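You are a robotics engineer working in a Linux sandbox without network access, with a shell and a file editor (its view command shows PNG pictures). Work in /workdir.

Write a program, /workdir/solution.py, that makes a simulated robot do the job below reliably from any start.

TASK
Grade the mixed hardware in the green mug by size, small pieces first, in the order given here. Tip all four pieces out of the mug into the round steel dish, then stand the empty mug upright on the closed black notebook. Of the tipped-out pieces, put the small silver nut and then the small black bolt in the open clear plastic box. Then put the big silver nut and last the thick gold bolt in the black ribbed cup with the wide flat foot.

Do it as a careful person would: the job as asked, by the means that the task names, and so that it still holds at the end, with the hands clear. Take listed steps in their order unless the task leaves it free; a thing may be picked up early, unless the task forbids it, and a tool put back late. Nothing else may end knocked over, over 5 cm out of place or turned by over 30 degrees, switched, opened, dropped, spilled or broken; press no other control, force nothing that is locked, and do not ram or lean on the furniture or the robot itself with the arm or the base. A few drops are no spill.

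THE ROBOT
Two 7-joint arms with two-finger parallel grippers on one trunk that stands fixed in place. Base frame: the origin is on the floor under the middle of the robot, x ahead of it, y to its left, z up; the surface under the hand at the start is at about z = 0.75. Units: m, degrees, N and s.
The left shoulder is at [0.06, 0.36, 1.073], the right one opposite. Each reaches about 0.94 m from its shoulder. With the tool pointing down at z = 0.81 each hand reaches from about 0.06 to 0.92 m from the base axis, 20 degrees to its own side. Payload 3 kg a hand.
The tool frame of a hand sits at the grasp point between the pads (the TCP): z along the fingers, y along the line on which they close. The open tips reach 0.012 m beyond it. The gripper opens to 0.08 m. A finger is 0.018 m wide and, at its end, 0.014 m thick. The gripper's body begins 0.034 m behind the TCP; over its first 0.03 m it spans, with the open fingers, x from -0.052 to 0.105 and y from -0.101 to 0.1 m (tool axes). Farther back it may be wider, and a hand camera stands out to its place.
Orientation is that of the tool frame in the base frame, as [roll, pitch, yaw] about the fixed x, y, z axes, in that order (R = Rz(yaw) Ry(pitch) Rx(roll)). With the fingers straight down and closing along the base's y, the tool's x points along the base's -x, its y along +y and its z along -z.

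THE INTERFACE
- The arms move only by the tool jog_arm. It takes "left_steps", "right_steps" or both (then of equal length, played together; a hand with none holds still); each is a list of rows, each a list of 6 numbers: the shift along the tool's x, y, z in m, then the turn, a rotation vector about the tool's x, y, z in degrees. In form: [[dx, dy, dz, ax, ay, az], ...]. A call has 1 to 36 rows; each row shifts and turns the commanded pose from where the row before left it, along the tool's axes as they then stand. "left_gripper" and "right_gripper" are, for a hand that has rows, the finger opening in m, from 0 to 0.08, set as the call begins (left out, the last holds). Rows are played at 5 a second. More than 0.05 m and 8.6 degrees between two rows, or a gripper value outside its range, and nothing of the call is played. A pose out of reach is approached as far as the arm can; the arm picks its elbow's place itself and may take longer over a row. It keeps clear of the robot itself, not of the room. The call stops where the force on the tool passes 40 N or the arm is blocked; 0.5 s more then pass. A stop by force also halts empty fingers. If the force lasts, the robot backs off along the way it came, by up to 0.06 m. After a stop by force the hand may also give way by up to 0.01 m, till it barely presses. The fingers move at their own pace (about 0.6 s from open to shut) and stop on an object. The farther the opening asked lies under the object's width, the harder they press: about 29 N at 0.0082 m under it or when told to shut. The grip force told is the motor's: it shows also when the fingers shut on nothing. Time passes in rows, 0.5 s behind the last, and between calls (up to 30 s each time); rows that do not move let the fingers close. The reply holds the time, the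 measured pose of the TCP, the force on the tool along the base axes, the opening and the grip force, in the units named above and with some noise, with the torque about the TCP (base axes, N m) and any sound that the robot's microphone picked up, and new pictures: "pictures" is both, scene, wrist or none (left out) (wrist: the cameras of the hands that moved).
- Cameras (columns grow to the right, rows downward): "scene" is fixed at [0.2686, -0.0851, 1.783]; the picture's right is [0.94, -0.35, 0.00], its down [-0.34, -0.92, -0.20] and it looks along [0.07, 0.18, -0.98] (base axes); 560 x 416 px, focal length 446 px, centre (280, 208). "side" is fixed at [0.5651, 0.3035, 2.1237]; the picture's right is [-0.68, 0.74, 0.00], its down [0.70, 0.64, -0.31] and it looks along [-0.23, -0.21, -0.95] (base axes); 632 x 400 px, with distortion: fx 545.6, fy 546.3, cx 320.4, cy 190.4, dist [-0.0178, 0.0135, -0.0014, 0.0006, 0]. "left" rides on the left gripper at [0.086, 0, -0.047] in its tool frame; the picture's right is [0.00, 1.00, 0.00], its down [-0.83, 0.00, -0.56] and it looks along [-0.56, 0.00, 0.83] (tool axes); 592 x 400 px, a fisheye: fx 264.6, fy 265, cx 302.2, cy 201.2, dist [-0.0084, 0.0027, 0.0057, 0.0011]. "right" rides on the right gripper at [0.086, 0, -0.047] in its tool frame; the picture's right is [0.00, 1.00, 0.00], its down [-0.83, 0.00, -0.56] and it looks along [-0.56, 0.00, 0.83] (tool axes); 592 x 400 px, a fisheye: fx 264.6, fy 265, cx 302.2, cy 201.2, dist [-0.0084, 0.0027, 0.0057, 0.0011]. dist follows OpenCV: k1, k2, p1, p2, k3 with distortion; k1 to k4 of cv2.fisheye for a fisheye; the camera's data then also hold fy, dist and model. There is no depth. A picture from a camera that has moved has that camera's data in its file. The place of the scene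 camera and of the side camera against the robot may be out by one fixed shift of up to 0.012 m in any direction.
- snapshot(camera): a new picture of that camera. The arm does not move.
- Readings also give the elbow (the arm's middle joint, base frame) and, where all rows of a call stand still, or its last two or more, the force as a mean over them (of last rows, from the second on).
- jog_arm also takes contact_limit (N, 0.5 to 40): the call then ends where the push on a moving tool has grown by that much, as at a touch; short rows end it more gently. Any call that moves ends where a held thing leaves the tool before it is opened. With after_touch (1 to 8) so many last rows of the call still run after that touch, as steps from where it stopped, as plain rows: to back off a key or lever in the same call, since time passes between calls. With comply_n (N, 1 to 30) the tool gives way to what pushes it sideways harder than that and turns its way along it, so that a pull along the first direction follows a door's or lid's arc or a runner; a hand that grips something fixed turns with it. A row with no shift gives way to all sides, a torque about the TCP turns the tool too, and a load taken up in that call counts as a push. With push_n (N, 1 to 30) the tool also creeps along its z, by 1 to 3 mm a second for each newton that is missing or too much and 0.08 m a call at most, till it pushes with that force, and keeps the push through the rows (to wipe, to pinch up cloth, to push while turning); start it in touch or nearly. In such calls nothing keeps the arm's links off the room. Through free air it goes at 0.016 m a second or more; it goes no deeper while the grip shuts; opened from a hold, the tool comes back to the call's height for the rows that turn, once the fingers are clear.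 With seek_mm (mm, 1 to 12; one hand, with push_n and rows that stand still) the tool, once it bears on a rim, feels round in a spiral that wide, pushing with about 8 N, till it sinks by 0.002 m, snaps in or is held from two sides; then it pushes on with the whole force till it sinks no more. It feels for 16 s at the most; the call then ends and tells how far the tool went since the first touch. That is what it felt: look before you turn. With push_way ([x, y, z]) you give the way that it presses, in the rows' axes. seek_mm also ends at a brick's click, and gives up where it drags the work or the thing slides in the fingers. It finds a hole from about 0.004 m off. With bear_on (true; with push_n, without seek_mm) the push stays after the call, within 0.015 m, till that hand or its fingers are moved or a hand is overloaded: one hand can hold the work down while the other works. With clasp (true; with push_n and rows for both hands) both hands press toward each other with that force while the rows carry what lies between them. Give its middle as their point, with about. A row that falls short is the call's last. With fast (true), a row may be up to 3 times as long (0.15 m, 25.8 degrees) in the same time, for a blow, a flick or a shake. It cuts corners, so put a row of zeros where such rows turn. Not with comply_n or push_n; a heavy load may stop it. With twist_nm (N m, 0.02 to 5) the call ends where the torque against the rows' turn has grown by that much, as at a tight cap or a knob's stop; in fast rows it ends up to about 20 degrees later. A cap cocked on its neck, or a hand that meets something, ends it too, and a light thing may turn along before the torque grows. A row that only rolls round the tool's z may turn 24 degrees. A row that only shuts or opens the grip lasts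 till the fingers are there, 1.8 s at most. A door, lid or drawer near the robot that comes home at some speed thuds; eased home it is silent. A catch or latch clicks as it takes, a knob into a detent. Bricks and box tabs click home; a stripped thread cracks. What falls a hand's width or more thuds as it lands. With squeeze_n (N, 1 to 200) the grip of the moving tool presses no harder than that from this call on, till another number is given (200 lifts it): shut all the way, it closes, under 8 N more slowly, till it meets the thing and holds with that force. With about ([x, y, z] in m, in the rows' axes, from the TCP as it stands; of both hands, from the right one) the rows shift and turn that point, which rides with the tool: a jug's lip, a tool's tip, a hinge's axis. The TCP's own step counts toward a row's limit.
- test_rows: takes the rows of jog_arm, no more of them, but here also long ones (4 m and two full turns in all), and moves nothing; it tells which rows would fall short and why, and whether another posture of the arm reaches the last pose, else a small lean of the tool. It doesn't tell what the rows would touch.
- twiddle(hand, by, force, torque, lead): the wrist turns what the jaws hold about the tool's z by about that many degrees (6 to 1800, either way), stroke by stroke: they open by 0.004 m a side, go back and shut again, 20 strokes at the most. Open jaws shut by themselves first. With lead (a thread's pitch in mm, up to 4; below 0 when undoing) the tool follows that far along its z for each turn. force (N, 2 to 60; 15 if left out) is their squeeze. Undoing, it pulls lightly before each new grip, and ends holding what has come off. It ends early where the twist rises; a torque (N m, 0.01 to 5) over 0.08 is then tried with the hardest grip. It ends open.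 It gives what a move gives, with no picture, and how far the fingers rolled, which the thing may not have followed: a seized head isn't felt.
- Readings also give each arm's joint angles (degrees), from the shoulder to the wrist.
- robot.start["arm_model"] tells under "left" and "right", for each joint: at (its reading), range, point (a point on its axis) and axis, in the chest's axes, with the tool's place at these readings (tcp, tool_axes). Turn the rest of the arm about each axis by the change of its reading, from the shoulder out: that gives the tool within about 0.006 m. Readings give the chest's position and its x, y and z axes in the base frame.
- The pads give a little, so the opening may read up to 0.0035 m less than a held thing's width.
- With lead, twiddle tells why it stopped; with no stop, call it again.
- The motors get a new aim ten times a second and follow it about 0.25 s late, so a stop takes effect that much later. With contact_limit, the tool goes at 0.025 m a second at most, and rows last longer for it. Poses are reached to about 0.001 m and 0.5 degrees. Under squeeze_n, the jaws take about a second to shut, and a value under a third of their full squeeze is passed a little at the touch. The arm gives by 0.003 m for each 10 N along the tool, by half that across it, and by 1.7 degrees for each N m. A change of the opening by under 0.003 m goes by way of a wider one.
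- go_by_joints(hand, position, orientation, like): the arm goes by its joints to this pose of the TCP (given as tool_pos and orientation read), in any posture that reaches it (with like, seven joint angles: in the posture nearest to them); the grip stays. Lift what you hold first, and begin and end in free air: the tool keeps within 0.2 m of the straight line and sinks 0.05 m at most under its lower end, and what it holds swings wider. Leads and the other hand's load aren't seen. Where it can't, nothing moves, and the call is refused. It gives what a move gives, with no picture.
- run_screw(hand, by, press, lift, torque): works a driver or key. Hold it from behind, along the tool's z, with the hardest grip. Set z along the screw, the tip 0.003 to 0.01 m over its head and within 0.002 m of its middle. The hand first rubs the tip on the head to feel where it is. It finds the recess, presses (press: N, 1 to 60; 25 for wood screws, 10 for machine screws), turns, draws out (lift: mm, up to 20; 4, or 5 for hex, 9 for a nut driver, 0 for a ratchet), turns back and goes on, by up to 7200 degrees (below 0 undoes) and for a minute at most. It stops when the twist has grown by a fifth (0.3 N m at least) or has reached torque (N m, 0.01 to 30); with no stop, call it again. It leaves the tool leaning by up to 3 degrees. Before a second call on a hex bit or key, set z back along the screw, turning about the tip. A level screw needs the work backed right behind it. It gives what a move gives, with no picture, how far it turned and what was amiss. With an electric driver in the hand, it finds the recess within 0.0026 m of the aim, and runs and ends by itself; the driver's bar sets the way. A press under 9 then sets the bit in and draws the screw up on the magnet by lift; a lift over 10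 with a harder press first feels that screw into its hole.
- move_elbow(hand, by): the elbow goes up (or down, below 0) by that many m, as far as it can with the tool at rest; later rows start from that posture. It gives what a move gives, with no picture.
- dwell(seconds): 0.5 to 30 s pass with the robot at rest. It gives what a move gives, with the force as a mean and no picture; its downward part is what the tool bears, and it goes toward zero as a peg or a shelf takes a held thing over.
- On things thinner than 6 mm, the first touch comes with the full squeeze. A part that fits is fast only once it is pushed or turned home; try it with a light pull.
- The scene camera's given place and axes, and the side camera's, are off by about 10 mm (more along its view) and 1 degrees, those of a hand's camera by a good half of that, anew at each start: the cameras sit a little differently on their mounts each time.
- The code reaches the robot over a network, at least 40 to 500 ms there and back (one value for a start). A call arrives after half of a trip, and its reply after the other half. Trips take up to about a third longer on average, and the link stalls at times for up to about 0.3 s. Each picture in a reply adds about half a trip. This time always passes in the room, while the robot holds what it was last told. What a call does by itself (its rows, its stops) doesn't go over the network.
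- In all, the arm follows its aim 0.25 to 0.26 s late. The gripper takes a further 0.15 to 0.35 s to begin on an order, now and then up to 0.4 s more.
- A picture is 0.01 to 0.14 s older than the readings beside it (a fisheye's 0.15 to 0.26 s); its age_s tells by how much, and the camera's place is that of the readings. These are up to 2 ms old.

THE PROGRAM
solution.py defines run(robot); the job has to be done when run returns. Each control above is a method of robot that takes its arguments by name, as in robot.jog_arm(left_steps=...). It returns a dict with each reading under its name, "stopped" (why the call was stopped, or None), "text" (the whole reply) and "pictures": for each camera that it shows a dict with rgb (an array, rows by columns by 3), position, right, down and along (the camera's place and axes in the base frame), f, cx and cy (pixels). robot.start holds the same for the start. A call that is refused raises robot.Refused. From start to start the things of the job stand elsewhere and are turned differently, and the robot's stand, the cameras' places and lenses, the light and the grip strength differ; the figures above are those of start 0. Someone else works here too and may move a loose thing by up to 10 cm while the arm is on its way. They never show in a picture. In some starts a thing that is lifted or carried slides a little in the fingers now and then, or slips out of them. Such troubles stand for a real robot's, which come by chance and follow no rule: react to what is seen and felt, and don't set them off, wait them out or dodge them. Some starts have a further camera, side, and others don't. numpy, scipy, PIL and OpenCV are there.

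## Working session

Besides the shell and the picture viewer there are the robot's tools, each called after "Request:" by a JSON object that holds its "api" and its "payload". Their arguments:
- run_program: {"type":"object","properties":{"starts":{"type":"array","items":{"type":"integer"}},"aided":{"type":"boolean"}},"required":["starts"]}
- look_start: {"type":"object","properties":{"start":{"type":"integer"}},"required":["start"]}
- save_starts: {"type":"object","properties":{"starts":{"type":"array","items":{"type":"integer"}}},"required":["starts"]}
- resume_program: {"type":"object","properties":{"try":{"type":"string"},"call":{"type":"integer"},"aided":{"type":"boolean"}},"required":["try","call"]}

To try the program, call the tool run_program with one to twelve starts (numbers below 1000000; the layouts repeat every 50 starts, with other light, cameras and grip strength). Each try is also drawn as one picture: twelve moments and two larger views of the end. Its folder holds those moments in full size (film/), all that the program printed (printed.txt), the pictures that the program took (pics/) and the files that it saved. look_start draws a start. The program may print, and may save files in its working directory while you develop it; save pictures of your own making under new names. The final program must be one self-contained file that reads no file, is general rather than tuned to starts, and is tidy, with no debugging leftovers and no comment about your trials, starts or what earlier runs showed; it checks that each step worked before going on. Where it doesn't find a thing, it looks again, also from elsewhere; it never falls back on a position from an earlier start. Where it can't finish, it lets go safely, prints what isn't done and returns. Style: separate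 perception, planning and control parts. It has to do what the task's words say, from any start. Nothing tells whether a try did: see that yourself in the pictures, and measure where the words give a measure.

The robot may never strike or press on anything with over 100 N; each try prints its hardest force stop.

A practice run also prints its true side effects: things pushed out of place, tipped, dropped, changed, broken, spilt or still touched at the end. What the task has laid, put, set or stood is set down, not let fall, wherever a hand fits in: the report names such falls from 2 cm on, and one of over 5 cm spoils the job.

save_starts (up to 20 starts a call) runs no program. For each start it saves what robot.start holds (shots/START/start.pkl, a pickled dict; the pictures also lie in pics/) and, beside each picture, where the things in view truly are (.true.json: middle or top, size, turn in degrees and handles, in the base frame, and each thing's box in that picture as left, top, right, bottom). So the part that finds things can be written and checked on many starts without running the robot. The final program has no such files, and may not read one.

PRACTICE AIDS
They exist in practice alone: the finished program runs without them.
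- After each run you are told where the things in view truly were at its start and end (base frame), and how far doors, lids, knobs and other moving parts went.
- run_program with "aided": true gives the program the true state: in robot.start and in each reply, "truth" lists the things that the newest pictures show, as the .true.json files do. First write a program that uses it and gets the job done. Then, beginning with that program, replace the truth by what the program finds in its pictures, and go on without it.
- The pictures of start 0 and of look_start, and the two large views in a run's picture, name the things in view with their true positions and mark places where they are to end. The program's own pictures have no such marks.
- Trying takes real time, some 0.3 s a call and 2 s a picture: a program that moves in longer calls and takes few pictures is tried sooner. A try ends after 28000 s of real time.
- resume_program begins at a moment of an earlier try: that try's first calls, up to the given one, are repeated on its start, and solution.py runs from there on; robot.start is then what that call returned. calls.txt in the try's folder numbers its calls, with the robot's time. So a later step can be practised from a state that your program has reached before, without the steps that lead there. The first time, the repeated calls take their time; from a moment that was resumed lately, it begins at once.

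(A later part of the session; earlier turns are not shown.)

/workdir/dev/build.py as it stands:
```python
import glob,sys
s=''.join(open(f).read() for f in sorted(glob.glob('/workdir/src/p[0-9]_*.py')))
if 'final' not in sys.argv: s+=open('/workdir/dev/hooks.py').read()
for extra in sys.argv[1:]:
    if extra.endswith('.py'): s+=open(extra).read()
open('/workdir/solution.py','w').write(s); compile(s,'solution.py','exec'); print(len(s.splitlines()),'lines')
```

```bash
cd /workdir; python3 dev/build.py; cat src/p6_control.py src/p7_job.py
```

```text
1740 lines
# ======================================================================================
# Control
# ======================================================================================

STILL = [[0.0] * 6]
MOST_ROWS = 36
STEP, SWING = 0.045, 8.0        # the longest shift and turn of a row


class Unfinished(Exception):
    """A step of the job cannot be done."""


class Setback(Exception):
    """An attempt has failed in a way that a fresh look may mend."""


class Unreached(Setback):
    """The arm has fallen short of a pose."""


class Slipped(Setback):
    """The hand has lost what it held."""


def rows_through(start, poses, step=STEP, swing=SWING, least=1):
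    """Rows for jog_arm that lead from start through these poses."""
    rows, (place, axes) = [], start
    for goal, goal_axes in poses:
        rotation = Rotation.from_matrix(axes.T @ goal_axes).as_rotvec(degrees=True)
        count = max(least, int(np.ceil(max(np.linalg.norm(goal - place) / step, np.linalg.norm(rotation) / swing))))
        for _ in range(count):
            rows.append(np.r_[(goal - place) @ axes / count, rotation / count].tolist())
            axes = axes @ Rotation.from_rotvec(rotation / count, degrees=True).as_matrix()
        place = goal
    return rows


class Hand:
    """One arm with its gripper and camera. Every move is reckoned from the measured pose."""

    def __init__(self, robot, side):
        self.robot, self.side = robot, side
        self.reach = Reach([0.06, 0.36 if side == "left" else -0.36, 1.073])
        self.mount = np.zeros(6)
        self.held = 0.0         # the width of what the fingers hold
        self.read(robot.start)
        self.easy_joints = self.joints
        self.shoulder_range = robot.start["arm_model"][side]["range"][0]

    def read(self, reply):
        self.reply = reply
        self.pose = tool_pose(reply, self.side)
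        self.width = reply[self.side + "_width"]
        self.joints = reply[self.side + "_joint angles"]

    def view(self):
        return View(self.reply, self.side, self.mount)

    def raised(self, rise):
        return self.pose[0] + rise * UP, self.pose[1]

    def miss(self, pose):
        """How far the tool is from a pose, with a degree counted as 1.5 mm."""
        angle = np.degrees(Rotation.from_matrix(self.pose[1].T @ pose[1]).magnitude())
        return max(np.linalg.norm(self.pose[0] - pose[0]), 0.0015 * angle)

    def play(self, rows, opening=None, picture=False, **options):
        """Plays any number of rows and tells whether they were stopped."""
        if opening is not None:
            options[self.side + "_gripper"] = float(np.clip(opening, 0, FULL_OPEN))
        for first in range(0, len(rows), MOST_ROWS):
            if picture and first + MOST_ROWS >= len(rows):
                options["pictures"] = "wrist"
            self.read(self.robot.jog_arm(**{self.side + "_steps": rows[first:first + MOST_ROWS]}, **options))
            stopped = self.reply["stopped"]
            if self.held and (self.width < 0.3 * self.held or "left the tool" in (stopped or "")):
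                self.held = 0.0
                self.play(STILL)
                raise Slipped("it has slipped from the fingers")
            if stopped:
                return True
        return False

    def move(self, poses, step=STEP, swing=SWING, rest=0, **options):
        """Moves through poses in free air, and checks that the last is reached."""
        if self.play(rows_through(self.pose, poses, step, swing) + STILL * rest, **options):
            self.play(rows_through(self.pose, [self.raised(0.02)]))
            raise Setback("the arm was stopped")
        if self.miss(poses[-1]) > 0.008:
            self.play(STILL * 3)
        if self.miss(poses[-1]) > 0.008:
            self.play(rows_through(poses[-1], [self.pose]))
            raise Unreached("the arm has fallen short")

    def look(self, poses, **options):
        self.move(poses, rest=3, picture=True, **options)
        return self.view()

    def feel(self, pose, slow, step=0.002, limit=3.0):
        """Goes down to a pose, with short rows over the last slow part, and stops at a touch.
        Tells how far above the pose it has ended."""
        near = pose[0] + min(slow, self.pose[0][2] - pose[0][2]) * UP, pose[1]
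        self.play(rows_through(self.pose, [near], 0.005) + rows_through(near, [pose], step), contact_limit=limit)
        return self.pose[0][2] - pose[0][2]

    def shut(self, squeeze, least, most):
        """Shuts the fingers and tells whether they hold something of the expected width."""
        jammed = self.play(STILL * 3, opening=0.0, squeeze_n=squeeze)
        self.held = self.width if least < self.width < most and not jammed else 0.0
        return bool(self.held)

    def open(self, opening):
        self.held = 0.0
        self.play(STILL * 3, opening=opening)

    @property
    def wound_up(self):
        """Whether the shoulder has swung round to near the end of its range."""
        return not self.shoulder_range[0] + 28 < self.joints[0] < self.shoulder_range[1] - 28

    def unwind(self):
        """Brings the arm back to an easy posture, well above the table."""
        place = at(self.reach.shoulder + 0.42 * heading(self.reach.bearing(self.pose[0])), 1.0)
        self.play(rows_through(self.pose, [self.raised(max(0.95 - self.pose[0][2], 0.0))]))
        try:
            self.read(self.robot.go_by_joints(hand=self.side, position=place.tolist(), like=self.easy_joints,
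                                              orientation=[180.0, 0.0, float(wrap(self.reach.bearing(place) + 180))]))
        except self.robot.Refused:
            pass


def look_with_both(hands, poses):
    """Moves the hands together and gives their views."""
    count = max(len(rows_through(hand.pose, [pose])) for hand, pose in zip(hands, poses))
    rows = [rows_through(hand.pose, [pose], least=count) + STILL * 3 for hand, pose in zip(hands, poses)]
    for first in range(0, count + 3, MOST_ROWS):
        steps = {hand.side + "_steps": own[first:first + MOST_ROWS] for hand, own in zip(hands, rows)}
        reply = hands[0].robot.jog_arm(**steps, pictures="wrist")
        for hand in hands:
            hand.read(reply)
        if reply["stopped"]:
            break
    return [hand.view() for hand in hands]


# ======================================================================================
# The job
# ======================================================================================

ORDER = ((SMALL_NUT, BOX), (BLACK_BOLT, BOX), (BIG_NUT, CUP), (GOLD_BOLT, CUP))
# Place, yaw and pitch of the left camera while it surveys the table; the right one mirrors it.
SURVEY = (((0.36, 0.22, 1.17), 0, 18), ((0.42, 0.36, 1.02), -55, 10), ((0.36, 0.30, 1.00), 0, -5),
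          ((0.44, 0.28, 1.00), 55, 30), ((0.45, 0.28, 1.02), 0, 45), ((0.62, 0.16, 1.03), 0, 12))
WORK_AREA = (0.6, 0.05), 0.5
SEARCH_GRID = list(itertools.product((0.34, 0.53, 0.72), (-0.34, -0.17, 0.0, 0.17, 0.34)))
MOVED_BY = 0.125        # how far to search for a thing that someone may have moved


class Bench:
    """The two hands and what is known of the things on the table."""

    def __init__(self, robot):
        self.left, self.right = Hand(robot, "left"), Hand(robot, "right")
        self.table = 0.75
        self.things = {}
        self.doubted = None     # the place of a thing that the last check has not borne out

    def others(self, shape=None):
        return [thing for thing in self.things.values() if thing.shape is not shape]

    def survey(self):
        """Calibrates both cameras and finds the things."""
        hands = self.left, self.right
        views = [[hand.view() for hand in hands]]
        for (x, y, z), yaw, pitch in SURVEY:
            views.append(look_with_both(hands, [camera_pose((x, y, z), yaw, pitch),
                                                camera_pose((x, -y - 0.05, z), -yaw, pitch)]))
        levels = []
        for hand, own in zip(hands, zip(*views)):
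            hand.mount, level = calibrate(own, self.table)
            levels.append(level)
        self.table = float(np.mean(levels))
        overview = [view for pair in views[:2] + views[-3:] for view in pair]
        for shape in (MUG, DISH, NOTEBOOK, BOX, CUP):
            thing = find_thing(overview, shape, at(WORK_AREA[0], self.table), WORK_AREA[1], self.others())
            if thing:
                self.things[shape] = thing

    def travel(self, hand, goal, **options):
        """Takes a hand over everything to a pose."""
        if hand.wound_up and not hand.held:
            hand.unwind()
        level = self.table + 0.1 if apart(hand.pose[0], goal[0]) > 0.12 else 0.0
        hand.move(plan_transfer(hand.reach, hand.pose, goal, level, self.others()), **options)

    def park(self, hand):
        """Takes a hand out of the other's way."""
        place = np.array([0.4, 0.5 * np.sign(hand.reach.shoulder[1]), 1.1])
        if apart(hand.pose[0], place) > 0.02:
            self.travel(hand, (place, downward(hand.reach.bearing(place))))

    def look_down(self, hand, target, tips, yaw, offset, **options):
        """A view of a point from nearly overhead; None if the hand cannot get there."""
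        pose = plan_vantage(hand.reach, target, target - offset * heading(yaw), tips, yaw, self.others())
        if pose is None:
            return None
        self.travel(hand, pose, rest=3, picture=True, **options)
        return hand.view()

    def support(self, point):
        """The height of the surface under a point."""
        return max([self.table] + [thing.floor[2] for thing in self.others(MUG) if thing.holds(point)])

    def recognise(self, view, shape, spot, reach, lookalikes=()):
        """Looks for a thing around a spot; the mug may stand on another thing."""
        if shape is not MUG:
            taken = [thing for thing in self.others(shape) if thing.shape is not MUG]
            return find_thing([view], shape, at(spot, self.table), reach, [*taken, *lookalikes])
        levels = [self.table] + [base.floor[2] for base in self.others()
                                 if base.shape in (NOTEBOOK, DISH) and base.holds(at(spot, 0), -reach)]
        found = [find_thing([view], shape, at(spot, level), reach, lookalikes) for level in levels]
        found = [mug for mug in found if mug and abs(self.support(mug.foot) - mug.foot[2]) < 0.004]
        return max(found, key=lambda mug: mug.score, default=None)

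    def home_in(self, hand, shape, spot, higher, lookalikes, **options):
        """Looks at a spot and follows what shows there till it is right below; gives it with the view."""
        for rise in (higher, 0.0, 0.0):
            target = at(spot, self.table + shape.top.z)
            view = self.look_down(hand, target, target[2] + 0.06 + rise, hand.reach.easy_way(spot), 0.05, **options)
            thing = view and self.recognise(view, shape, spot, MOVED_BY + rise, lookalikes)
            if not thing:
                break
            if apart(thing.foot, spot) < 0.02 and not rise:
                return thing, view
            spot = thing.foot
        return None, None

    def is_genuine(self, hand, thing, view):
        """Whether views from two sides bear out a find: from above alone, other things may look the same."""
        top = thing.foot + thing.shape.top.z * UP
        sides = [self.look_down(hand, top, top[2] + 0.06, hand.reach.easy_way(top) + off, 0.09) for off in (60, -60)]
        return find_thing([view, *filter(None, sides)], thing.shape, thing.foot, 0.025) is not None

    def locate(self, hand, shape, **options):
        """Finds a thing from right above it: where it was last, or else by a search; gives it with the view."""
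        known, lookalikes = self.things.get(shape), []
        near = known.foot if known else WORK_AREA[0]
        spots = [(near, 0.0)] if known else []
        spots += [(spot, 0.1) for spot in [near, *sorted(SEARCH_GRID, key=lambda spot: apart(spot, near))]]
        for spot, higher in spots:
            thing, view = self.home_in(hand, shape, spot, higher, lookalikes, **options)
            if not thing:
                continue
            as_expected = known and self.doubted is None and apart(thing.foot, near) < 0.02
            if as_expected or self.is_genuine(hand, thing, view):
                self.things[shape] = thing
                return thing, view
            lookalikes.append(thing)
        raise Unfinished(f"the {shape.name} is nowhere to be seen")

    def confirm(self, view, shape):
        """Checks with a last view that a thing still stands where the plan has it. The hand may hide much
        of a vessel, so a doubt about one is let pass when a thorough look has just cleared it."""
        thing, doubted, self.doubted = self.things.get(shape), self.doubted, None
        if thing is None or shape is not MUG and doubted is not None and apart(doubted, thing.foot) < 0.004:
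            return
        if not is_there(view, thing):
            self.doubted = thing.foot
            raise Setback(f"the {shape.name} has moved")


def persist(attempt, hand, tries, failure):
    """Repeats an attempt until it tells of success."""
    for _ in range(tries):
        try:
            if attempt():
                return
        except Setback as setback:
            print(f"{failure}: {setback}; trying again")
            if isinstance(setback, Unreached):
                hand.unwind()
    raise Unfinished(failure)


class MugWork:
    """Emptying the mug and standing it on the notebook, with the right hand."""

    def __init__(self, bench):
        self.bench, self.hand = bench, bench.right
        self.poured = False

    def take(self):
        """Pinches the mug's wall and lifts it."""
        bench, hand = self.bench, self.hand
        if MUG not in bench.things:                     # it has slipped, and should stand below the hand
            below = hand.pose[0] + hand.pose[1] @ MUG_HOLD[0]
            bench.things[MUG] = Thing(MUG, at(below, bench.support(below)), 0.0, 0.0)
            hand.move([hand.raised(max(bench.table + 0.18 - hand.pose[0][2], 0.02))])
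        mug, view = bench.locate(hand, MUG, opening=FULL_OPEN)
        path = plan_mug_grip(hand.reach, mug, handle_side([view], mug))
        if path is None:
            raise Unfinished("the mug is out of reach")
        above, on_rim = path
        bench.confirm(hand.look([(above[0] + 0.03 * UP, above[1]), above], opening=0.036), MUG)
        if hand.feel(on_rim, 0.0, limit=4.0) > 0.004 or not hand.shut(200, 0.003, 0.011):
            hand.open(0.036)
            hand.move([hand.raised(0.05)], step=0.02)
            raise Setback("the fingers have missed the mug's wall")
        del bench.things[MUG]
        hand.move([hand.raised(0.06)], step=0.015)

    def glance(self, shape):
        """Carries the mug up to a thing and finds that thing anew; gives it, and how the mug sits."""
        bench, hand = self.bench, self.hand
< truncated lines 317-323 >
            if thing and apart(thing.foot, spot) < 0.025:
                bench.things[shape] = thing
                return thing, mug_in_hand(view, MUG_HOLD)
            spot = thing.foot if thing else spot
        raise Unfinished(f"the {shape.name} is not to be seen within reach")

    def pour(self):
        """Tips the mug out over the dish, and rights it again."""
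        if not self.hand.held:
            self.take()
        dish, hold = self.glance(DISH)
        path = plan_pour(self.hand.reach, hold, dish)
        if path is None:
            raise Unfinished("the dish is out of reach")
        descent, swirl, emptying, ascent = path
        self.hand.move(descent, step=0.02, swing=6.0)
        self.hand.move(swirl)
        self.hand.move(emptying, swing=3.0, rest=1)
        self.poured = True
        self.hand.move(ascent, step=0.03, swing=7.0)

    def set_down(self, hold, foot):
        """Lowers the mug until it stands, and lets go."""
        hand = self.hand
        path = plan_stand(hand.reach, hold, foot)
        if path is None:
            raise Unfinished("the place for the mug is out of reach")
        hand.move(path, step=0.025, swing=7.0, rest=1)
        if not 0.003 < hand.feel(hand.raised(-0.022), 0.022, 0.003, 4.0):
            hand.move([hand.raised(0.05)], step=0.02)
            raise Setback("the mug has found nothing to stand on")
        hand.open(0.03)
        self.bench.things[MUG] = Thing(MUG, foot, 0.0, 0.0)
        hand.move([hand.raised(0.05)], step=0.02)

    def stand(self):
        """Stands the mug on the notebook and tells whether it is seen there, upright and empty."""
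        bench = self.bench
        if not self.hand.held:
            self.take()
        notebook, hold = self.glance(NOTEBOOK)
        self.set_down(hold, notebook.floor)
        mug, view = bench.locate(self.hand, MUG, opening=FULL_OPEN)
        notebook = bench.things[NOTEBOOK] = bench.recognise(view, NOTEBOOK, notebook.foot, MOVED_BY) or notebook
        self.poured = mug_is_empty(view, mug)
        return self.poured and notebook.holds(mug.foot, MUG.base.corner)

    def attempt(self):
        if not self.poured:
            self.pour()
        return self.stand()

    def run(self):
        for shape in (MUG, DISH, NOTEBOOK):
            if shape not in self.bench.things:
                self.bench.locate(self.hand, shape)
        persist(self.attempt, self.hand, 8, "the mug does not stand empty on the notebook")
        self.bench.park(self.hand)

    def let_go(self):
        """Stands a mug that is still held on the notebook."""
        if self.hand.held:
            self.set_down(MUG_HOLD, self.bench.things[NOTEBOOK].floor)


class Grading:
    """Moving the pieces from the dish to their vessels, with the left hand."""

    def __init__(self, bench):
        self.bench, self.hand = bench, bench.left
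        self.loose = [kind for kind, _ in ORDER]
        self.graded = {BOX: {}, CUP: {}}
        self.failed = []        # grasps that have come to nothing, as (place, yaw)
        self.shifted = []       # the kinds that the hand has tried to move to make room, in turn
        self.dragged = []       # those of them that were dragged
        self.lay = {}           # where each kind lay in the dish before that
        self.variation = itertools.cycle((0, 18, -18))      # of the yaws from which a site is seen
        self.grasp = None
        self.fallen = None      # where the piece at hand was last known to be, if not in the dish
        self.searched = []      # the spots around which it has been looked for in vain

    def inspect(self, site, kinds, count=5):
        """Finds pieces on a site, with views from all round; gives the site as it now stands, too."""
        bench, hand = self.bench, self.hand
        for _ in range(3):
            middle = hand.reach.bearing(site.foot) + hand.reach.easy_yaw + next(self.variation)
            yaws = middle + np.linspace(-1, 1, count) * min(115, 40 * (count - 1))
            if wrap(azimuth(hand.pose[1][:, 1]) - 90, middle) > middle:
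                yaws = yaws[::-1]
            tips = max(site.floor[2] + (0.065 if site.shape is PATCH else 0.045), site.rim[2] + 0.015)
            offset = min(0.05, site.shape.top.half_y + 0.012)
            views = [bench.look_down(hand, site.floor, tips, yaw, offset, opening=FULL_OPEN) for yaw in yaws]
            views = [view for view in views if view]
            if len(views) < 2:
                break
            if site.shape is PATCH:
                return site, find_pieces(views, kinds, site)
            seen = find_again(views, site)
            if seen:
                bench.things[site.shape] = seen
                return seen, find_pieces(views, kinds, seen)
            site, _ = bench.locate(hand, site.shape)
        raise Setback(f"the {site.shape.name} cannot be seen well")

    def plan(self, site, piece, pieces):
        """A grasp for a piece; None if it is covered, or is to be laid flat first."""
        neighbours = [other for other in pieces.values() if other is not piece]
        too_tall = piece.kind is GOLD_BOLT and piece.stands and site.shape is DISH
        if too_tall and self.dragged.count(piece.kind) < 3 or any(covers(other, piece) for other in neighbours):
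            return None
        floor = max(site.floor[2], piece.bottom - 0.005)
        return plan_grasp(self.hand.reach, piece, floor, neighbours, self.bench.others(), self.failed)

    def pick(self, site, grasp):
        """Pinches a piece and lifts it over the site's rim."""
        bench, hand = self.bench, self.hand
        place, axes = grasp.pose
        above = at(place, max(grasp.clear + 0.004, site.rim[2] + TIP + 0.006)), axes
        bench.travel(hand, above, opening=grasp.opening, rest=3, picture=True)
        bench.confirm(hand.view(), site.shape)
        hand.move([(at(place, grasp.clear), axes)], step=0.005, rest=1, contact_limit=3.0)
        self.failed.append((place + TIP * axes[:, 2], azimuth(axes[:, 1]) - 90))
        short = hand.feel(grasp.pose, 0.012)
        if hand.reply["stopped"] and short < 0.002:
            hand.move([hand.raised(SKIM)])
        if short > 0.002 or not hand.shut(SQUEEZE, 0.5 * grasp.kind.narrowest, grasp.width + 0.002):
            hand.open(grasp.opening)
            hand.move([above], step=0.015)
            raise Setback(f"the fingers have missed the {grasp.kind.name}")
        self.grasp = grasp
        hand.move([above], step=0.012)
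        self.failed = []

    def put(self, vessel, inside):
        """Sets the held piece down in a vessel."""
        bench, hand = self.bench, self.hand
        opening = max(hand.held, self.grasp.kind.narrowest) + 0.004
        pose = plan_release(hand.reach, self.grasp, opening, vessel, inside, bench.others())
        if pose is None:
            raise Unfinished(f"the hand finds no way into the {vessel.shape.name}")
        above = at(pose[0], max(pose[0][2], vessel.rim[2] + TIP) + 0.018), pose[1]
        bench.travel(hand, above, rest=3, picture=True)
        bench.confirm(hand.view(), vessel.shape)
        if hand.feel(pose, 0.006, 0.003) > 0.008 and hand.pose[0][2] > vessel.rim[2] + TIP - 0.003:
            hand.move([above], step=0.015)
            raise Setback(f"the hand has met the {vessel.shape.name}")
        hand.open(opening)
        hand.move([above], step=0.012)

    def drag(self, dish, piece, pieces):
        """Draws a piece into the open with the shut finger tips."""
        bench, hand = self.bench, self.hand
        neighbours = [other for other in pieces.values() if other is not piece]
        plan = plan_drag(hand.reach, piece, neighbours, bench.others(), dish.floor)
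        if plan is None:
            raise Setback(f"the {piece.kind.name} is out of reach")
        (place, axes), shift = plan
        above = at(place, max(place[2], dish.rim[2] + TIP) + 0.008), axes
        bench.travel(hand, above, opening=0.0, rest=3, picture=True)
        bench.confirm(hand.view(), DISH)
        hand.feel((place - 0.004 * UP, axes), 0.01, limit=2.0)
        hand.play(STILL * 3 + rows_through(hand.pose, [(hand.pose[0] + shift, axes)], 0.003), push_n=3)
        hand.move([(at(hand.pose[0], above[0][2]), axes)], step=0.015)

    def in_the_way(self, kind, pieces):
        """The pieces that keep the fingers from this kind, itself included; if it is unseen, all that may
        hide it. The likeliest to help when moved comes first."""
        target = pieces.get(kind)

        def merit(piece):
            other = target and piece is not target
            nearness = 3 * covers(piece, target) - 200 * gap_between(piece, target) if other else 0
            return nearness + 100 * piece.middle[2] - 1.5 * self.shifted.count(piece.kind) - (piece is target)

        self.lay = {piece.kind: piece.middle for piece in pieces.values()} | self.lay
        if target:
            near = [piece for piece in pieces.values() if gap_between(piece, target) < 0.02]
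        else:
            near = [piece for piece in pieces.values() if apart(piece.middle, self.lay[piece.kind]) < 0.015]
        return sorted(near, key=merit, reverse=True)

    def make_room(self, dish, kind, near, pieces):
        """Moves one of the near pieces into the open. An awkward pinch takes turns with dragging."""
        for piece in near:
            grasp, tries = self.plan(dish, piece, pieces), self.shifted.count(piece.kind)
            if grasp and (grasp.good and tries < 4 or grasp.cost < 2 * GOOD_GRASP and tries % 2 == 0):
                self.shifted.append(piece.kind)
                self.pick(dish, grasp)
                if piece.kind is not kind or not grasp.firm:
                    self.put(dish, list(pieces.values()))
                return
        self.shifted.append(near[0].kind)
        self.dragged.append(near[0].kind)
        self.drag(dish, near[0], pieces)

    def search(self, kind):
        """Looks for a fallen piece around where it fell and back along its way; gives the site where it
        shows best and what is seen there."""
        bench, spot = self.bench, self.fallen
        sites = [bench.things[shape] for shape in (DISH, BOX, CUP)]
        way_back = np.linspace(spot, sites[0].foot, 2 + int(apart(spot, sites[0].foot) / 0.1))
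        for patch in [*way_back[:-1], *(spot + 0.1 * heading(np.arange(0, 360, 60)))]:
            if not any(site.holds(patch, 0.02) for site in sites):
                sites.append(Thing(PATCH, at(patch, bench.support(patch)), 0.0, 0.0))
        sites.sort(key=lambda site: (not site.holds(spot), site.shape is not DISH, apart(site.foot, spot)))
        finds = []
        for site in sites:
            kinds = self.loose if site.shape is DISH else [kind, *self.graded.get(site.shape, ())]
            try:
                site, pieces = self.inspect(site, kinds)
            except Setback:
                continue
            if kind in pieces:
                finds.append((site, pieces))
                if pieces[kind].score > kind.enough + 0.1:
                    break
        if not finds:
            self.searched.append(spot)
            self.fallen, self.lay = None, {}
            raise (Setback if len(self.searched) < 3 else Unfinished)(f"the {kind.name} is nowhere to be seen")
        return max(finds, key=lambda find: find[1][kind].score)

    def fetch(self, kind, shape):
        """Takes a step towards holding the piece; tells whether it is found in its vessel instead."""
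        if self.fallen is None:
            site, pieces = self.inspect(self.bench.things[DISH], self.loose)
        else:
            site, pieces = self.search(kind)
            self.fallen = None if site.shape is DISH else pieces[kind].middle
        if site.shape is shape and lies_deep(pieces[kind], site):
            self.graded[shape] = pieces
            return True
        grasp = kind in pieces and self.plan(site, pieces[kind], pieces)
        if grasp and (grasp.good or site.shape is not DISH):
            self.pick(site, grasp)
        elif site.shape is not DISH:
            raise Setback(f"the {kind.name} cannot be gripped where it lies")
        elif near := self.in_the_way(kind, pieces):
            self.make_room(site, kind, near, pieces)
        else:
            self.fallen = self.searched[-1] if self.searched else site.floor
        return False

    def deliver(self, kind, shape):
        """Puts the held piece in its vessel and tells whether it is seen there."""
        before = self.bench.things.get(shape)
        vessel, _ = self.bench.locate(self.hand, shape)
        inside = list(self.graded[shape].values()) if before and apart(before.foot, vessel.foot) < 0.01 else []
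        self.put(vessel, inside)
        self.fallen = vessel.floor
        vessel, pieces = self.inspect(vessel, [kind, *self.graded[shape]], 3)
        if kind not in pieces or not lies_deep(pieces[kind], vessel):
            return False
        self.graded[shape].update(pieces)
        return True

    def attempt(self, kind, shape):
        """Goes on from wherever the last attempt has ended; tells whether the piece is in its vessel."""
        try:
            if self.hand.held and self.grasp.kind is not kind:
                self.put(self.bench.locate(self.hand, DISH)[0], [])
            if not self.hand.held and self.fetch(kind, shape):
                return True
            return bool(self.hand.held) and self.deliver(kind, shape)
        except Slipped:
            if self.grasp.kind is kind:
                self.fallen = self.hand.pose[0]
            raise

    def run(self, kind, shape):
        self.shifted, self.dragged, self.lay, self.fallen, self.searched = [], [], {}, None, []
        persist(lambda: self.attempt(kind, shape), self.hand, 24, f"the {kind.name} is not in the {shape.name}")
        self.loose.remove(kind)

    def let_go(self):
        """Puts a piece that is still held back in the dish."""
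        if self.hand.held:
            self.put(self.bench.locate(self.hand, DISH)[0], [])


def run(robot):
    """Does the steps in their order, and ends with both hands empty and out of the way."""
    bench = Bench(robot)
    mug_work, grading = MugWork(bench), Grading(bench)
    steps = [("tip the pieces into the dish and stand the mug on the notebook", mug_work.run)]
    steps += [(f"put the {kind.name} in the {shape.name}", functools.partial(grading.run, kind, shape))
              for kind, shape in ORDER]
    try:
        bench.survey()
        bench.park(bench.left)
        while steps:
            steps[0][1]()
            steps.pop(0)
    except (Unfinished, Setback, robot.Refused) as trouble:
        print(f"Stopped: {trouble}. Not done: " + "; ".join(name for name, _ in steps) + ".")
    for work in (mug_work, grading):
        try:
            work.let_go()
            bench.park(work.hand)
        except (Unfinished, Setback, robot.Refused) as trouble:
            print(f"The {work.hand.side} hand is not clear: {trouble}.")
```

Request:
{"api": "run_program", "payload": {"starts": [230,231,232,233,234,235,236,237,238,239], "aided": true}}

```text
start 230: the program ran to its end; ended at 514 s after 135 calls; force stops 0; side effects: none; picture: runs/029_start230/film.png
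truly, at the start (base frame, m): mug middle [0.4, -0.248, 0.797], turned -90.0 degrees; steel parts dish middle [0.377, -0.006, 0.771], turned -173.0 degrees; notebook middle [0.609, -0.138, 0.756], turned 73.0 degrees; six-millimetre nut middle [0.398, -0.248, 0.759], turned -90.0 degrees; spares box middle [0.35, 0.295, 0.78], turned 175.0 degrees; short five-millimetre bolt middle [0.381, -0.239, 0.76], turned -85.0 degrees; ten-millimetre nut middle [0.396, -0.212, 0.761], turned -90.0 degrees; ribbed end cap middle [0.764, 0.098, 0.762], turned 29.0 degrees; short eight-millimetre bolt middle [0.421, -0.234, 0.762], turned -90.0 degrees; vented controller lid middle [0.609, 0.278, 0.784], turned -61.0 degrees; yellow bolt middle [0.565, -0.29, 0.768], turned -78.0 degrees; yellow nut middle [0.565, -0.29, 0.764], turned -78.0 degrees; big silver bolt middle [0.6, -0.35, 0.771], turned -78.0 degrees; big silver nut middle [0.6, -0.35, 0.765], turned -78.0 degrees; black controller box middle [0.616, 0.281, 0.766], turned -69.0 degrees; green circuit board middle [0.68, -0.45, 0.76], turned -82.0 degrees
truly, at the end (base frame, m): mug middle [0.599, -0.151, 0.81], turned -133.0 degrees; steel parts dish middle [0.377, -0.006, 0.771], turned -173.0 degrees; notebook middle [0.609, -0.138, 0.756], turned 73.0 degrees; spares box middle [0.35, 0.295, 0.78], turned 175.0 degrees; short five-millimetre bolt middle [0.298, 0.3, 0.757], turned -50.0 degrees; ten-millimetre nut middle [0.772, 0.091, 0.762], turned 145.0 degrees; ribbed end cap middle [0.763, 0.097, 0.762], turned 29.0 degrees; short eight-millimetre bolt middle [0.758, 0.095, 0.759], turned -122.0 degrees; soldering iron middle [0.694, -0.565, 0.793], turned -90.0 degrees; big silver bolt middle [0.6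, -0.35, 0.771], turned -78.0 degrees; big silver nut middle [0.6, -0.35, 0.765], turned -78.0 degrees; yellow bolt middle [0.565, -0.29, 0.768], turned -78.0 degrees; yellow nut middle [0.565, -0.29, 0.764], turned -78.0 degrees; vented controller lid middle [0.609, 0.278, 0.784], turned -61.0 degrees; soldering iron cord middle [0.631, -0.651, 0.757]; green circuit board middle [0.68, -0.45, 0.76], turned -82.0 degrees
truly, parts that move: controller power button slides from 0 (shut) to 2 (open) mm: -0 at the start, -0 to -0 on the way, -0 at the end

start 231: the program ran to its end; ended at 553 s after 132 calls; force stops 0; side effects: none; picture: runs/029_start231/film.png
truly, at the start (base frame, m): mug middle [0.35, -0.298, 0.797], turned -90.0 degrees; steel parts dish middle [0.284, 0.102, 0.771], turned 179.0 degrees; notebook middle [0.59, -0.173, 0.756], turned -102.0 degrees; spares box middle [0.387, 0.327, 0.78], turned 53.0 degrees; ten-millimetre nut middle [0.346, -0.262, 0.761], turned -90.0 degrees; ribbed end cap middle [0.662, -0.011, 0.762], turned 40.0 degrees; short eight-millimetre bolt middle [0.371, -0.284, 0.762], turned -90.0 degrees; vented controller lid middle [0.559, 0.228, 0.784], turned -61.0 degrees; big silver bolt middle [0.55, -0.4, 0.771], turned -78.0 degrees; big silver nut middle [0.55, -0.4, 0.765], turned -78.0 degrees; yellow bolt middle [0.515, -0.34, 0.768], turned -78.0 degrees; yellow nut middle [0.515, -0.34, 0.764], turned -78.0 degrees; black controller box middle [0.566, 0.231, 0.766], turned -69.0 degrees; soldering iron middle [0.644, -0.615, 0.793], turned -90.0 degrees; green circuit board middle [0.63, -0.5, 0.76], turned -82.0 degrees
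truly, at the end (base frame, m): mug middle [0.575, -0.184, 0.81], turned -140.0 degrees; steel parts dish middle [0.284, 0.102, 0.771], turned 179.0 degrees; notebook middle [0.59, -0.173, 0.756], turned -102.0 degrees; spares box middle [0.387, 0.327, 0.78], turned 53.0 degrees; ten-millimetre nut middle [0.66, -0.009, 0.758], turned -17.0 degrees; ribbed end cap middle [0.662, -0.011, 0.762], turned 40.0 degrees; short eight-millimetre bolt middle [0.662, -0.011, 0.766], turned 102.0 degrees; big silver bolt middle [0.55, -0.4, 0.771], turned -78.0 degrees; big silver nut middle [0.55, -0.4, 0.765], turned -78.0 degrees; yellow bolt middle [0.515, -0.34, 0.768], turned -78.0 degrees; yellow nut middle [0.515, -0.34, 0.764], turned -78.0 degrees; soldering iron middle [0.644, -0.615, 0.793], turned -90.0 degrees; green circuit board middle [0.63, -0.5, 0.76], turned -82.0 degrees; black controller box cord middle [0.667, 0.478, 0.764]; controller plug middle [0.768, 0.6, 0.88], turned -90.0 degrees; long six-millimetre bolt middle [0.645, 0.413, 0.754], turned 110.0 degrees
truly, parts that move: controller power button slides from 0 (shut) to 2 (open) mm: -0 at the start, -0 to -0 on the way, -0 at the end; touch pad slides from 0 (shut) to 1 (open) mm: -0 at the start, -0 to -0 on the way, -0 at the end

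start 232: the program ran to its end; ended at 567 s after 144 calls; force stops 0; side effects: none; picture: runs/029_start232/film.png
truly, at the start (base frame, m): mug middle [0.35, -0.248, 0.797], turned -90.0 degrees; steel parts dish middle [0.327, -0.008, 0.771], turned 73.0 degrees; notebook middle [0.556, -0.179, 0.756], turned -86.0 degrees; spares box middle [0.339, 0.309, 0.78], turned 52.0 degrees; short five-millimetre bolt middle [0.331, -0.239, 0.76], turned -85.0 degrees; ten-millimetre nut middle [0.346, -0.212, 0.761], turned -90.0 degrees; ribbed end cap middle [0.791, -0.034, 0.762], turned 113.0 degrees; short eight-millimetre bolt middle [0.371, -0.234, 0.762], turned -90.0 degrees; vented controller lid middle [0.559, 0.278, 0.784], turned -61.0 degrees; soldering iron middle [0.644, -0.565, 0.793], turned -90.0 degrees; black controller box middle [0.566, 0.281, 0.766], turned -69.0 degrees; small black pot middle [0.839, 0.073, 0.767], turned -90.0 degrees; big silver bolt middle [0.55, -0.35, 0.771], turned -78.0 degrees; big silver nut middle [0.55, -0.35, 0.765], turned -78.0 degrees; green circuit board middle [0.63, -0.45, 0.76], turned -82.0 degrees; long six-millimetre bolt middle [0.868, 0.191, 0.754], turned 143.0 degrees
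truly, at the end (base frame, m): mug middle [0.545, -0.193, 0.81], turned -137.0 degrees; steel parts dish middle [0.328, -0.009, 0.771], turned 74.0 degrees; notebook middle [0.556, -0.179, 0.756], turned -86.0 degrees; spares box middle [0.338, 0.305, 0.78], turned 52.0 degrees; ten-millimetre nut middle [0.801, -0.045, 0.762], turned -134.0 degrees; ribbed end cap middle [0.788, -0.03, 0.762], turned 113.0 degrees; short eight-millimetre bolt middle [0.786, -0.031, 0.767], turned -26.0 degrees; soldering iron middle [0.644, -0.565, 0.793], turned -90.0 degrees; big silver bolt middle [0.55, -0.35, 0.771], turned -78.0 degrees; big silver nut middle [0.55, -0.35, 0.765], turned -78.0 degrees; yellow bolt middle [0.515, -0.29, 0.768], turned -78.0 degrees; yellow nut middle [0.515, -0.29, 0.764], turned -78.0 degrees; green circuit board middle [0.63, -0.45, 0.76], turned -82.0 degrees; soldering iron cord middle [0.581, -0.651, 0.757]; vented controller lid middle [0.559, 0.278, 0.784], turned -61.0 degrees; long six-millimetre bolt middle [0.645, 0.463, 0.754], turned 110.0 degrees
truly, parts that move: controller power button slides from 0 (shut) to 2 (open) mm: -0 at the start, -0 to -0 on the way, -0 at the end; touch pad slides from 0 (shut) to 1 (open) mm: -0 at the start, -0 to -0 on the way, -0 at the end; space key slides from 0 (shut) to 1 (open) mm: -0 at the start, -0 to -0 on the way, -0 at the end; alt key slides from 0 (shut) to 1 (open) mm: -0 at the start, -0 to -0 on the way, -0 at the end; ctrl key slides from 0 (shut) to 1 (open) mm: -0 at the start, -0 to -0 on the way, -0 at the end
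161 the small silver nut is not in the clear box: the fingers have missed the small silver nut; trying again
197 the small silver nut is not in the clear box: the fingers have missed the small silver nut; trying again

start 233: the program ran to its end; ended at 583 s after 149 calls; force stops 0; side effects: none; picture: runs/029_start233/film.png
truly, at the start (base frame, m): mug middle [0.4, -0.248, 0.797], turned -90.0 degrees; steel parts dish middle [0.344, 0.034, 0.771], turned -151.0 degrees; notebook middle [0.591, -0.16, 0.756], turned -3.0 degrees; spares box middle [0.365, 0.232, 0.78], turned -159.0 degrees; ten-millimetre nut middle [0.396, -0.212, 0.761], turned -90.0 degrees; ribbed end cap middle [0.813, 0.181, 0.762], turned -58.0 degrees; short eight-millimetre bolt middle [0.421, -0.234, 0.762], turned -90.0 degrees; big silver bolt middle [0.6, -0.35, 0.771], turned -78.0 degrees; big silver nut middle [0.6, -0.35, 0.765], turned -78.0 degrees; yellow bolt middle [0.565, -0.29, 0.768], turned -78.0 degrees; yellow nut middle [0.565, -0.29, 0.764], turned -78.0 degrees; green circuit board middle [0.68, -0.45, 0.76], turned -82.0 degrees; soldering iron middle [0.694, -0.565, 0.793], turned -90.0 degrees; soldering iron rest middle [0.7, -0.565, 0.778], turned -90.0 degrees; soldering iron cord middle [0.631, -0.651, 0.757]
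truly, at the end (base frame, m): mug middle [0.583, -0.167, 0.81], turned -138.0 degrees; steel parts dish middle [0.344, 0.034, 0.771], turned -151.0 degrees; notebook middle [0.591, -0.16, 0.756], turned -3.0 degrees; spares box middle [0.365, 0.232, 0.78], turned -159.0 degrees; ten-millimetre nut middle [0.816, 0.181, 0.758], turned 107.0 degrees; ribbed end cap middle [0.813, 0.181, 0.762], turned -58.0 degrees; short eight-millimetre bolt middle [0.816, 0.181, 0.766], turned 166.0 degrees; soldering iron middle [0.694, -0.565, 0.793], turned -90.0 degrees; big silver bolt middle [0.6, -0.35, 0.771], turned -78.0 degrees; big silver nut middle [0.6, -0.35, 0.765], turned -78.0 degrees; yellow bolt middle [0.565, -0.29, 0.768], turned -78.0 degrees; yellow nut middle [0.565, -0.29, 0.764], turned -78.0 degrees; vented controller lid middle [0.609, 0.278, 0.784], turned -61.0 degrees; soldering iron cord middle [0.631, -0.651, 0.757]; green circuit board middle [0.68, -0.45, 0.76], turned -82.0 degrees
truly, parts that move: controller power button slides from 0 (shut) to 2 (open) mm: -0 at the start, -0 to -0 on the way, -0 at the end; ctrl key slides from 0 (shut) to 1 (open) mm: -0 at the start, -0 to -0 on the way, -0 at the end
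341 the small black bolt is not in the clear box: it has slipped from the fingers; trying again

start 234: the program ran to its end; ended at 528 s after 135 calls; force stops 0; side effects: none; picture: runs/029_start234/film.png
truly, at the start (base frame, m): mug middle [0.4, -0.298, 0.797], turned -90.0 degrees; steel parts dish middle [0.445, -0.024, 0.771], turned 0.0 degrees; notebook middle [0.68, -0.165, 0.756], turned 3.0 degrees; spares box middle [0.384, 0.343, 0.78], turned -97.0 degrees; short five-millimetre bolt middle [0.381, -0.289, 0.76], turned -85.0 degrees; ten-millimetre nut middle [0.396, -0.262, 0.761], turned -90.0 degrees; ribbed end cap middle [0.702, 0.113, 0.762], turned -110.0 degrees; short eight-millimetre bolt middle [0.421, -0.284, 0.762], turned -90.0 degrees; vented controller lid middle [0.609, 0.228, 0.784], turned -61.0 degrees; black controller box middle [0.616, 0.231, 0.766], turned -69.0 degrees; yellow bolt middle [0.565, -0.34, 0.768], turned -78.0 degrees; yellow nut middle [0.565, -0.34, 0.764], turned -78.0 degrees; big silver bolt middle [0.6, -0.4, 0.771], turned -78.0 degrees; big silver nut middle [0.6, -0.4, 0.765], turned -78.0 degrees; green circuit board middle [0.68, -0.5, 0.76], turned -82.0 degrees; soldering iron middle [0.694, -0.615, 0.793], turned -90.0 degrees
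truly, at the end (base frame, m): mug middle [0.67, -0.175, 0.81], turned -138.0 degrees; steel parts dish middle [0.442, -0.023, 0.771], turned 0.0 degrees; notebook middle [0.68, -0.165, 0.756], turned 3.0 degrees; spares box middle [0.384, 0.343, 0.78], turned -97.0 degrees; ten-millimetre nut middle [0.701, 0.112, 0.762], turned -20.0 degrees; ribbed end cap middle [0.702, 0.113, 0.762], turned -110.0 degrees; short eight-millimetre bolt middle [0.703, 0.12, 0.759], turned 160.0 degrees; big silver bolt middle [0.6, -0.4, 0.771], turned -78.0 degrees; big silver nut middle [0.6, -0.4, 0.765], turned -78.0 degrees; yellow bolt middle [0.565, -0.34, 0.768], turned -78.0 degrees; yellow nut middle [0.565, -0.34, 0.764], turned -78.0 degrees; soldering iron middle [0.694, -0.615, 0.793], turned -90.0 degrees; green circuit board middle [0.68, -0.5, 0.76], turned -82.0 degrees
truly, parts that move: controller power button slides from 0 (shut) to 2 (open) mm: -0 at the start, -0 to -0 on the way, -0 at the end; touch pad slides from 0 (shut) to 1 (open) mm: -0 at the start, -0 to -0 on the way, -0 at the end
358 the big silver nut is not in the black cup: the fingers have missed the big silver nut; trying again

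start 235: the program ran to its end; ended at 430 s after 114 calls; force stops 0; side effects: none; picture: runs/029_start235/film.png
truly, at the start (base frame, m): mug middle [0.35, -0.298, 0.797], turned -90.0 degrees; steel parts dish middle [0.313, -0.118, 0.771], turned 164.0 degrees; notebook middle [0.602, -0.194, 0.756], turned 170.0 degrees; spares box middle [0.288, 0.179, 0.78], turned 64.0 degrees; short five-millimetre bolt middle [0.331, -0.289, 0.76], turned -85.0 degrees; ten-millimetre nut middle [0.346, -0.262, 0.761], turned -90.0 degrees; ribbed end cap middle [0.539, 0.096, 0.762], turned -51.0 degrees; short eight-millimetre bolt middle [0.371, -0.284, 0.762], turned -90.0 degrees; big silver bolt middle [0.55, -0.4, 0.771], turned -78.0 degrees; big silver nut middle [0.55, -0.4, 0.765], turned -78.0 degrees; yellow bolt middle [0.515, -0.34, 0.768], turned -78.0 degrees; yellow nut middle [0.515, -0.34, 0.764], turned -78.0 degrees; green circuit board middle [0.63, -0.5, 0.76], turned -82.0 degrees; soldering iron middle [0.644, -0.615, 0.793], turned -90.0 degrees; vented controller lid middle [0.559, 0.228, 0.784], turned -61.0 degrees; small black pot middle [0.839, 0.023, 0.767], turned -90.0 degrees
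truly, at the end (base frame, m): mug middle [0.588, -0.202, 0.81], turned -141.0 degrees; steel parts dish middle [0.307, -0.118, 0.771], turned 166.0 degrees; notebook middle [0.602, -0.194, 0.756], turned 170.0 degrees; spares box middle [0.288, 0.179, 0.78], turned 64.0 degrees; short five-millimetre bolt middle [0.277, 0.158, 0.757], turned -49.0 degrees; ten-millimetre nut middle [0.539, 0.096, 0.758], turned -69.0 degrees; ribbed end cap middle [0.539, 0.096, 0.762], turned -51.0 degrees; short eight-millimetre bolt middle [0.545, 0.092, 0.766], turned 152.0 degrees; big silver bolt middle [0.55, -0.4, 0.771], turned -78.0 degrees; big silver nut middle [0.55, -0.4, 0.765], turned -78.0 degrees; yellow bolt middle [0.515, -0.34, 0.768], turned -78.0 degrees; yellow nut middle [0.515, -0.34, 0.764], turned -78.0 degrees; soldering iron middle [0.644, -0.615, 0.793], turned -90.0 degrees; green circuit board middle [0.63, -0.5, 0.76], turned -82.0 degrees; black controller box cord middle [0.667, 0.478, 0.764]; soldering iron cord middle [0.581, -0.701, 0.757]
truly, parts that move: controller power button slides from 0 (shut) to 2 (open) mm: -0 at the start, -0 to -0 on the way, -0 at the end; touch pad slides from 0 (shut) to 1 (open) mm: -0 at the start, -0 to -0 on the way, -0 at the end

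start 236: the program ran to its end; ended at 476 s after 124 calls; force stops 0; side effects: none; picture: runs/029_start236/film.png
truly, at the start (base frame, m): mug middle [0.4, -0.198, 0.797], turned -90.0 degrees; steel parts dish middle [0.382, -0.033, 0.771], turned 165.0 degrees; notebook middle [0.635, -0.105, 0.756], turned 102.0 degrees; spares box middle [0.335, 0.362, 0.78], turned 156.0 degrees; short five-millimetre bolt middle [0.381, -0.189, 0.76], turned -85.0 degrees; ten-millimetre nut middle [0.396, -0.162, 0.761], turned -90.0 degrees; ribbed end cap middle [0.782, 0.139, 0.762], turned 85.0 degrees; short eight-millimetre bolt middle [0.421, -0.184, 0.762], turned -90.0 degrees; big silver bolt middle [0.6, -0.3, 0.771], turned -78.0 degrees; big silver nut middle [0.6, -0.3, 0.765], turned -78.0 degrees; yellow bolt middle [0.565, -0.24, 0.768], turned -78.0 degrees; yellow nut middle [0.565, -0.24, 0.764], turned -78.0 degrees; green circuit board middle [0.68, -0.4, 0.76], turned -82.0 degrees; soldering iron middle [0.694, -0.515, 0.793], turned -90.0 degrees; vented controller lid middle [0.609, 0.328, 0.784], turned -61.0 degrees; black controller box middle [0.616, 0.331, 0.766], turned -69.0 degrees
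truly, at the end (base frame, m): mug middle [0.624, -0.115, 0.81], turned -136.0 degrees; steel parts dish middle [0.382, -0.033, 0.771], turned 165.0 degrees; notebook middle [0.635, -0.105, 0.756], turned 102.0 degrees; six-millimetre nut middle [0.318, 0.37, 0.759], turned -19.0 degrees; spares box middle [0.335, 0.362, 0.78], turned 156.0 degrees; short five-millimetre bolt middle [0.368, 0.369, 0.758], turned -74.0 degrees; ten-millimetre nut middle [0.781, 0.138, 0.758], turned -136.0 degrees; ribbed end cap middle [0.782, 0.139, 0.762], turned 85.0 degrees; short eight-millimetre bolt middle [0.782, 0.139, 0.766], turned 163.0 degrees; soldering iron middle [0.694, -0.515, 0.793], turned -90.0 degrees; vented controller lid middle [0.609, 0.328, 0.784], turned -61.0 degrees; soldering iron cord middle [0.631, -0.601, 0.757]; black controller box middle [0.616, 0.331, 0.766], turned -69.0 degrees; big silver bolt middle [0.6, -0.3, 0.771], turned -78.0 degrees; big silver nut middle [0.6, -0.3, 0.765], turned -78.0 degrees
truly, parts that move: controller power button slides from 0 (shut) to 2 (open) mm: -0 at the start, -0 to -0 on the way, -0 at the end; ctrl key slides from 0 (shut) to 1 (open) mm: -0 at the start, -0 to -0 on the way, -0 at the end

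start 237: the program ran to its end; ended at 403 s after 98 calls; force stops 0; side effects: none; picture: runs/029_start237/film.png
truly, at the start (base frame, m): mug middle [0.5, -0.198, 0.797], turned -90.0 degrees; steel parts dish middle [0.578, 0.073, 0.771], turned 8.0 degrees; notebook middle [0.709, -0.127, 0.756], turned 90.0 degrees; spares box middle [0.502, 0.241, 0.78], turned 5.0 degrees; short five-millimetre bolt middle [0.481, -0.189, 0.76], turned -85.0 degrees; ten-millimetre nut middle [0.496, -0.162, 0.761], turned -90.0 degrees; ribbed end cap middle [0.83, 0.111, 0.762], turned 35.0 degrees; short eight-millimetre bolt middle [0.521, -0.184, 0.762], turned -90.0 degrees; vented controller lid middle [0.709, 0.328, 0.784], turned -61.0 degrees; yellow bolt middle [0.665, -0.24, 0.768], turned -78.0 degrees; yellow nut middle [0.665, -0.24, 0.764], turned -78.0 degrees
truly, at the end (base frame, m): mug middle [0.699, -0.134, 0.81], turned -137.0 degrees; steel parts dish middle [0.578, 0.073, 0.771], turned 8.0 degrees; notebook middle [0.709, -0.127, 0.756], turned 90.0 degrees; spares box middle [0.502, 0.241, 0.78], turned 5.0 degrees; short five-millimetre bolt middle [0.526, 0.241, 0.757], turned 3.0 degrees; ten-millimetre nut middle [0.837, 0.133, 0.762], turned -2.0 degrees; ribbed end cap middle [0.833, 0.114, 0.762], turned 35.0 degrees; short eight-millimetre bolt middle [0.827, 0.112, 0.759], turned -58.0 degrees
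truly, parts that move: controller power button slides from 0 (shut) to 2 (open) mm: -0 at the start, -0 to -0 on the way, -0 at the end

start 238: the program ran to its end; ended at 417 s after 112 calls; force stops 0; side effects: none; picture: runs/029_start238/film.png
truly, at the start (base frame, m): mug middle [0.4, -0.248, 0.797], turned -90.0 degrees; steel parts dish middle [0.411, 0.035, 0.771], turned -30.0 degrees; notebook middle [0.643, -0.062, 0.756], turned -14.0 degrees; six-millimetre nut middle [0.398, -0.248, 0.759], turned -90.0 degrees; spares box middle [0.36, 0.248, 0.78], turned -12.0 degrees; short five-millimetre bolt middle [0.381, -0.239, 0.76], turned -85.0 degrees; ten-millimetre nut middle [0.396, -0.212, 0.761], turned -90.0 degrees; ribbed end cap middle [0.677, 0.15, 0.762], turned 161.0 degrees; short eight-millimetre bolt middle [0.421, -0.234, 0.762], turned -90.0 degrees; vented controller lid middle [0.609, 0.278, 0.784], turned -61.0 degrees; yellow bolt middle [0.565, -0.29, 0.768], turned -78.0 degrees; yellow nut middle [0.565, -0.29, 0.764], turned -78.0 degrees; black controller box middle [0.616, 0.281, 0.766], turned -69.0 degrees; big silver bolt middle [0.6, -0.35, 0.771], turned -78.0 degrees; big silver nut middle [0.6, -0.35, 0.765], turned -78.0 degrees; small black pot middle [0.889, 0.073, 0.767], turned -90.0 degrees
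truly, at the end (base frame, m): mug middle [0.637, -0.076, 0.81], turned -128.0 degrees; steel parts dish middle [0.411, 0.035, 0.771], turned -30.0 degrees; notebook middle [0.643, -0.062, 0.756], turned -14.0 degrees; spares box middle [0.36, 0.248, 0.78], turned -12.0 degrees; short five-millimetre bolt middle [0.333, 0.246, 0.757], turned 1.0 degrees; ten-millimetre nut middle [0.68, 0.148, 0.758], turned -138.0 degrees; ribbed end cap middle [0.677, 0.15, 0.762], turned 161.0 degrees; short eight-millimetre bolt middle [0.676, 0.149, 0.766], turned 41.0 degrees; soldering iron middle [0.694, -0.565, 0.793], turned -90.0 degrees; big silver bolt middle [0.6, -0.35, 0.771], turned -78.0 degrees; big silver nut middle [0.6, -0.35, 0.765], turned -78.0 degrees; yellow bolt middle [0.565, -0.29, 0.768], turned -78.0 degrees; yellow nut middle [0.565, -0.29, 0.764], turned -78.0 degrees; vented controller lid middle [0.609, 0.278, 0.784], turned -61.0 degrees; soldering iron cord middle [0.631, -0.651, 0.757]; green circuit board middle [0.68, -0.45, 0.76], turned -82.0 degrees
truly, parts that move: controller power button slides from 0 (shut) to 2 (open) mm: -0 at the start, -0 to -0 on the way, -0 at the end

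start 239: the program ran to its end; ended at 379 s after 98 calls; force stops 0; side effects: none; picture: runs/029_start239/film.png
truly, at the start (base frame, m): mug middle [0.35, -0.248, 0.797], turned -90.0 degrees; steel parts dish middle [0.338, -0.027, 0.771], turned 111.0 degrees; notebook middle [0.608, -0.15, 0.756], turned -6.0 degrees; spares box middle [0.379, 0.392, 0.78], turned -21.0 degrees; short five-millimetre bolt middle [0.331, -0.239, 0.76], turned -85.0 degrees; ten-millimetre nut middle [0.346, -0.212, 0.761], turned -90.0 degrees; ribbed end cap middle [0.497, 0.068, 0.762], turned 101.0 degrees; short eight-millimetre bolt middle [0.371, -0.234, 0.762], turned -90.0 degrees; big silver bolt middle [0.55, -0.35, 0.771], turned -78.0 degrees; big silver nut middle [0.55, -0.35, 0.765], turned -78.0 degrees; yellow bolt middle [0.515, -0.29, 0.768], turned -78.0 degrees; yellow nut middle [0.515, -0.29, 0.764], turned -78.0 degrees; vented controller lid middle [0.559, 0.278, 0.784], turned -61.0 degrees; green circuit board middle [0.63, -0.45, 0.76], turned -82.0 degrees; soldering iron middle [0.644, -0.565, 0.793], turned -90.0 degrees; black controller box middle [0.566, 0.281, 0.766], turned -69.0 degrees
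truly, at the end (base frame, m): mug middle [0.596, -0.162, 0.81], turned -134.0 degrees; steel parts dish middle [0.338, -0.027, 0.771], turned 111.0 degrees; notebook middle [0.608, -0.15, 0.756], turned -6.0 degrees; spares box middle [0.379, 0.392, 0.78], turned -21.0 degrees; ten-millimetre nut middle [0.5, 0.07, 0.758], turned 87.0 degrees; ribbed end cap middle [0.497, 0.068, 0.762], turned 101.0 degrees; short eight-millimetre bolt middle [0.496, 0.061, 0.766], turned 72.0 degrees; soldering iron middle [0.644, -0.565, 0.793], turned -90.0 degrees; big silver bolt middle [0.55, -0.35, 0.771], turned -78.0 degrees; big silver nut middle [0.55, -0.35, 0.765], turned -78.0 degrees; yellow bolt middle [0.515, -0.29, 0.768], turned -78.0 degrees; yellow nut middle [0.515, -0.29, 0.764], turned -78.0 degrees; green circuit board middle [0.63, -0.45, 0.76], turned -82.0 degrees; soldering iron cord middle [0.581, -0.651, 0.757]; vented controller lid middle [0.559, 0.278, 0.784], turned -61.0 degrees; long six-millimetre bolt middle [0.645, 0.463, 0.754], turned 110.0 degrees
truly, parts that move: controller power button slides from 0 (shut) to 2 (open) mm: -0 at the start, -0 to -0 on the way, -0 at the end; touch pad slides from 0 (shut) to 1 (open) mm: -0 at the start, -0 to -0 on the way, -0 at the end
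```

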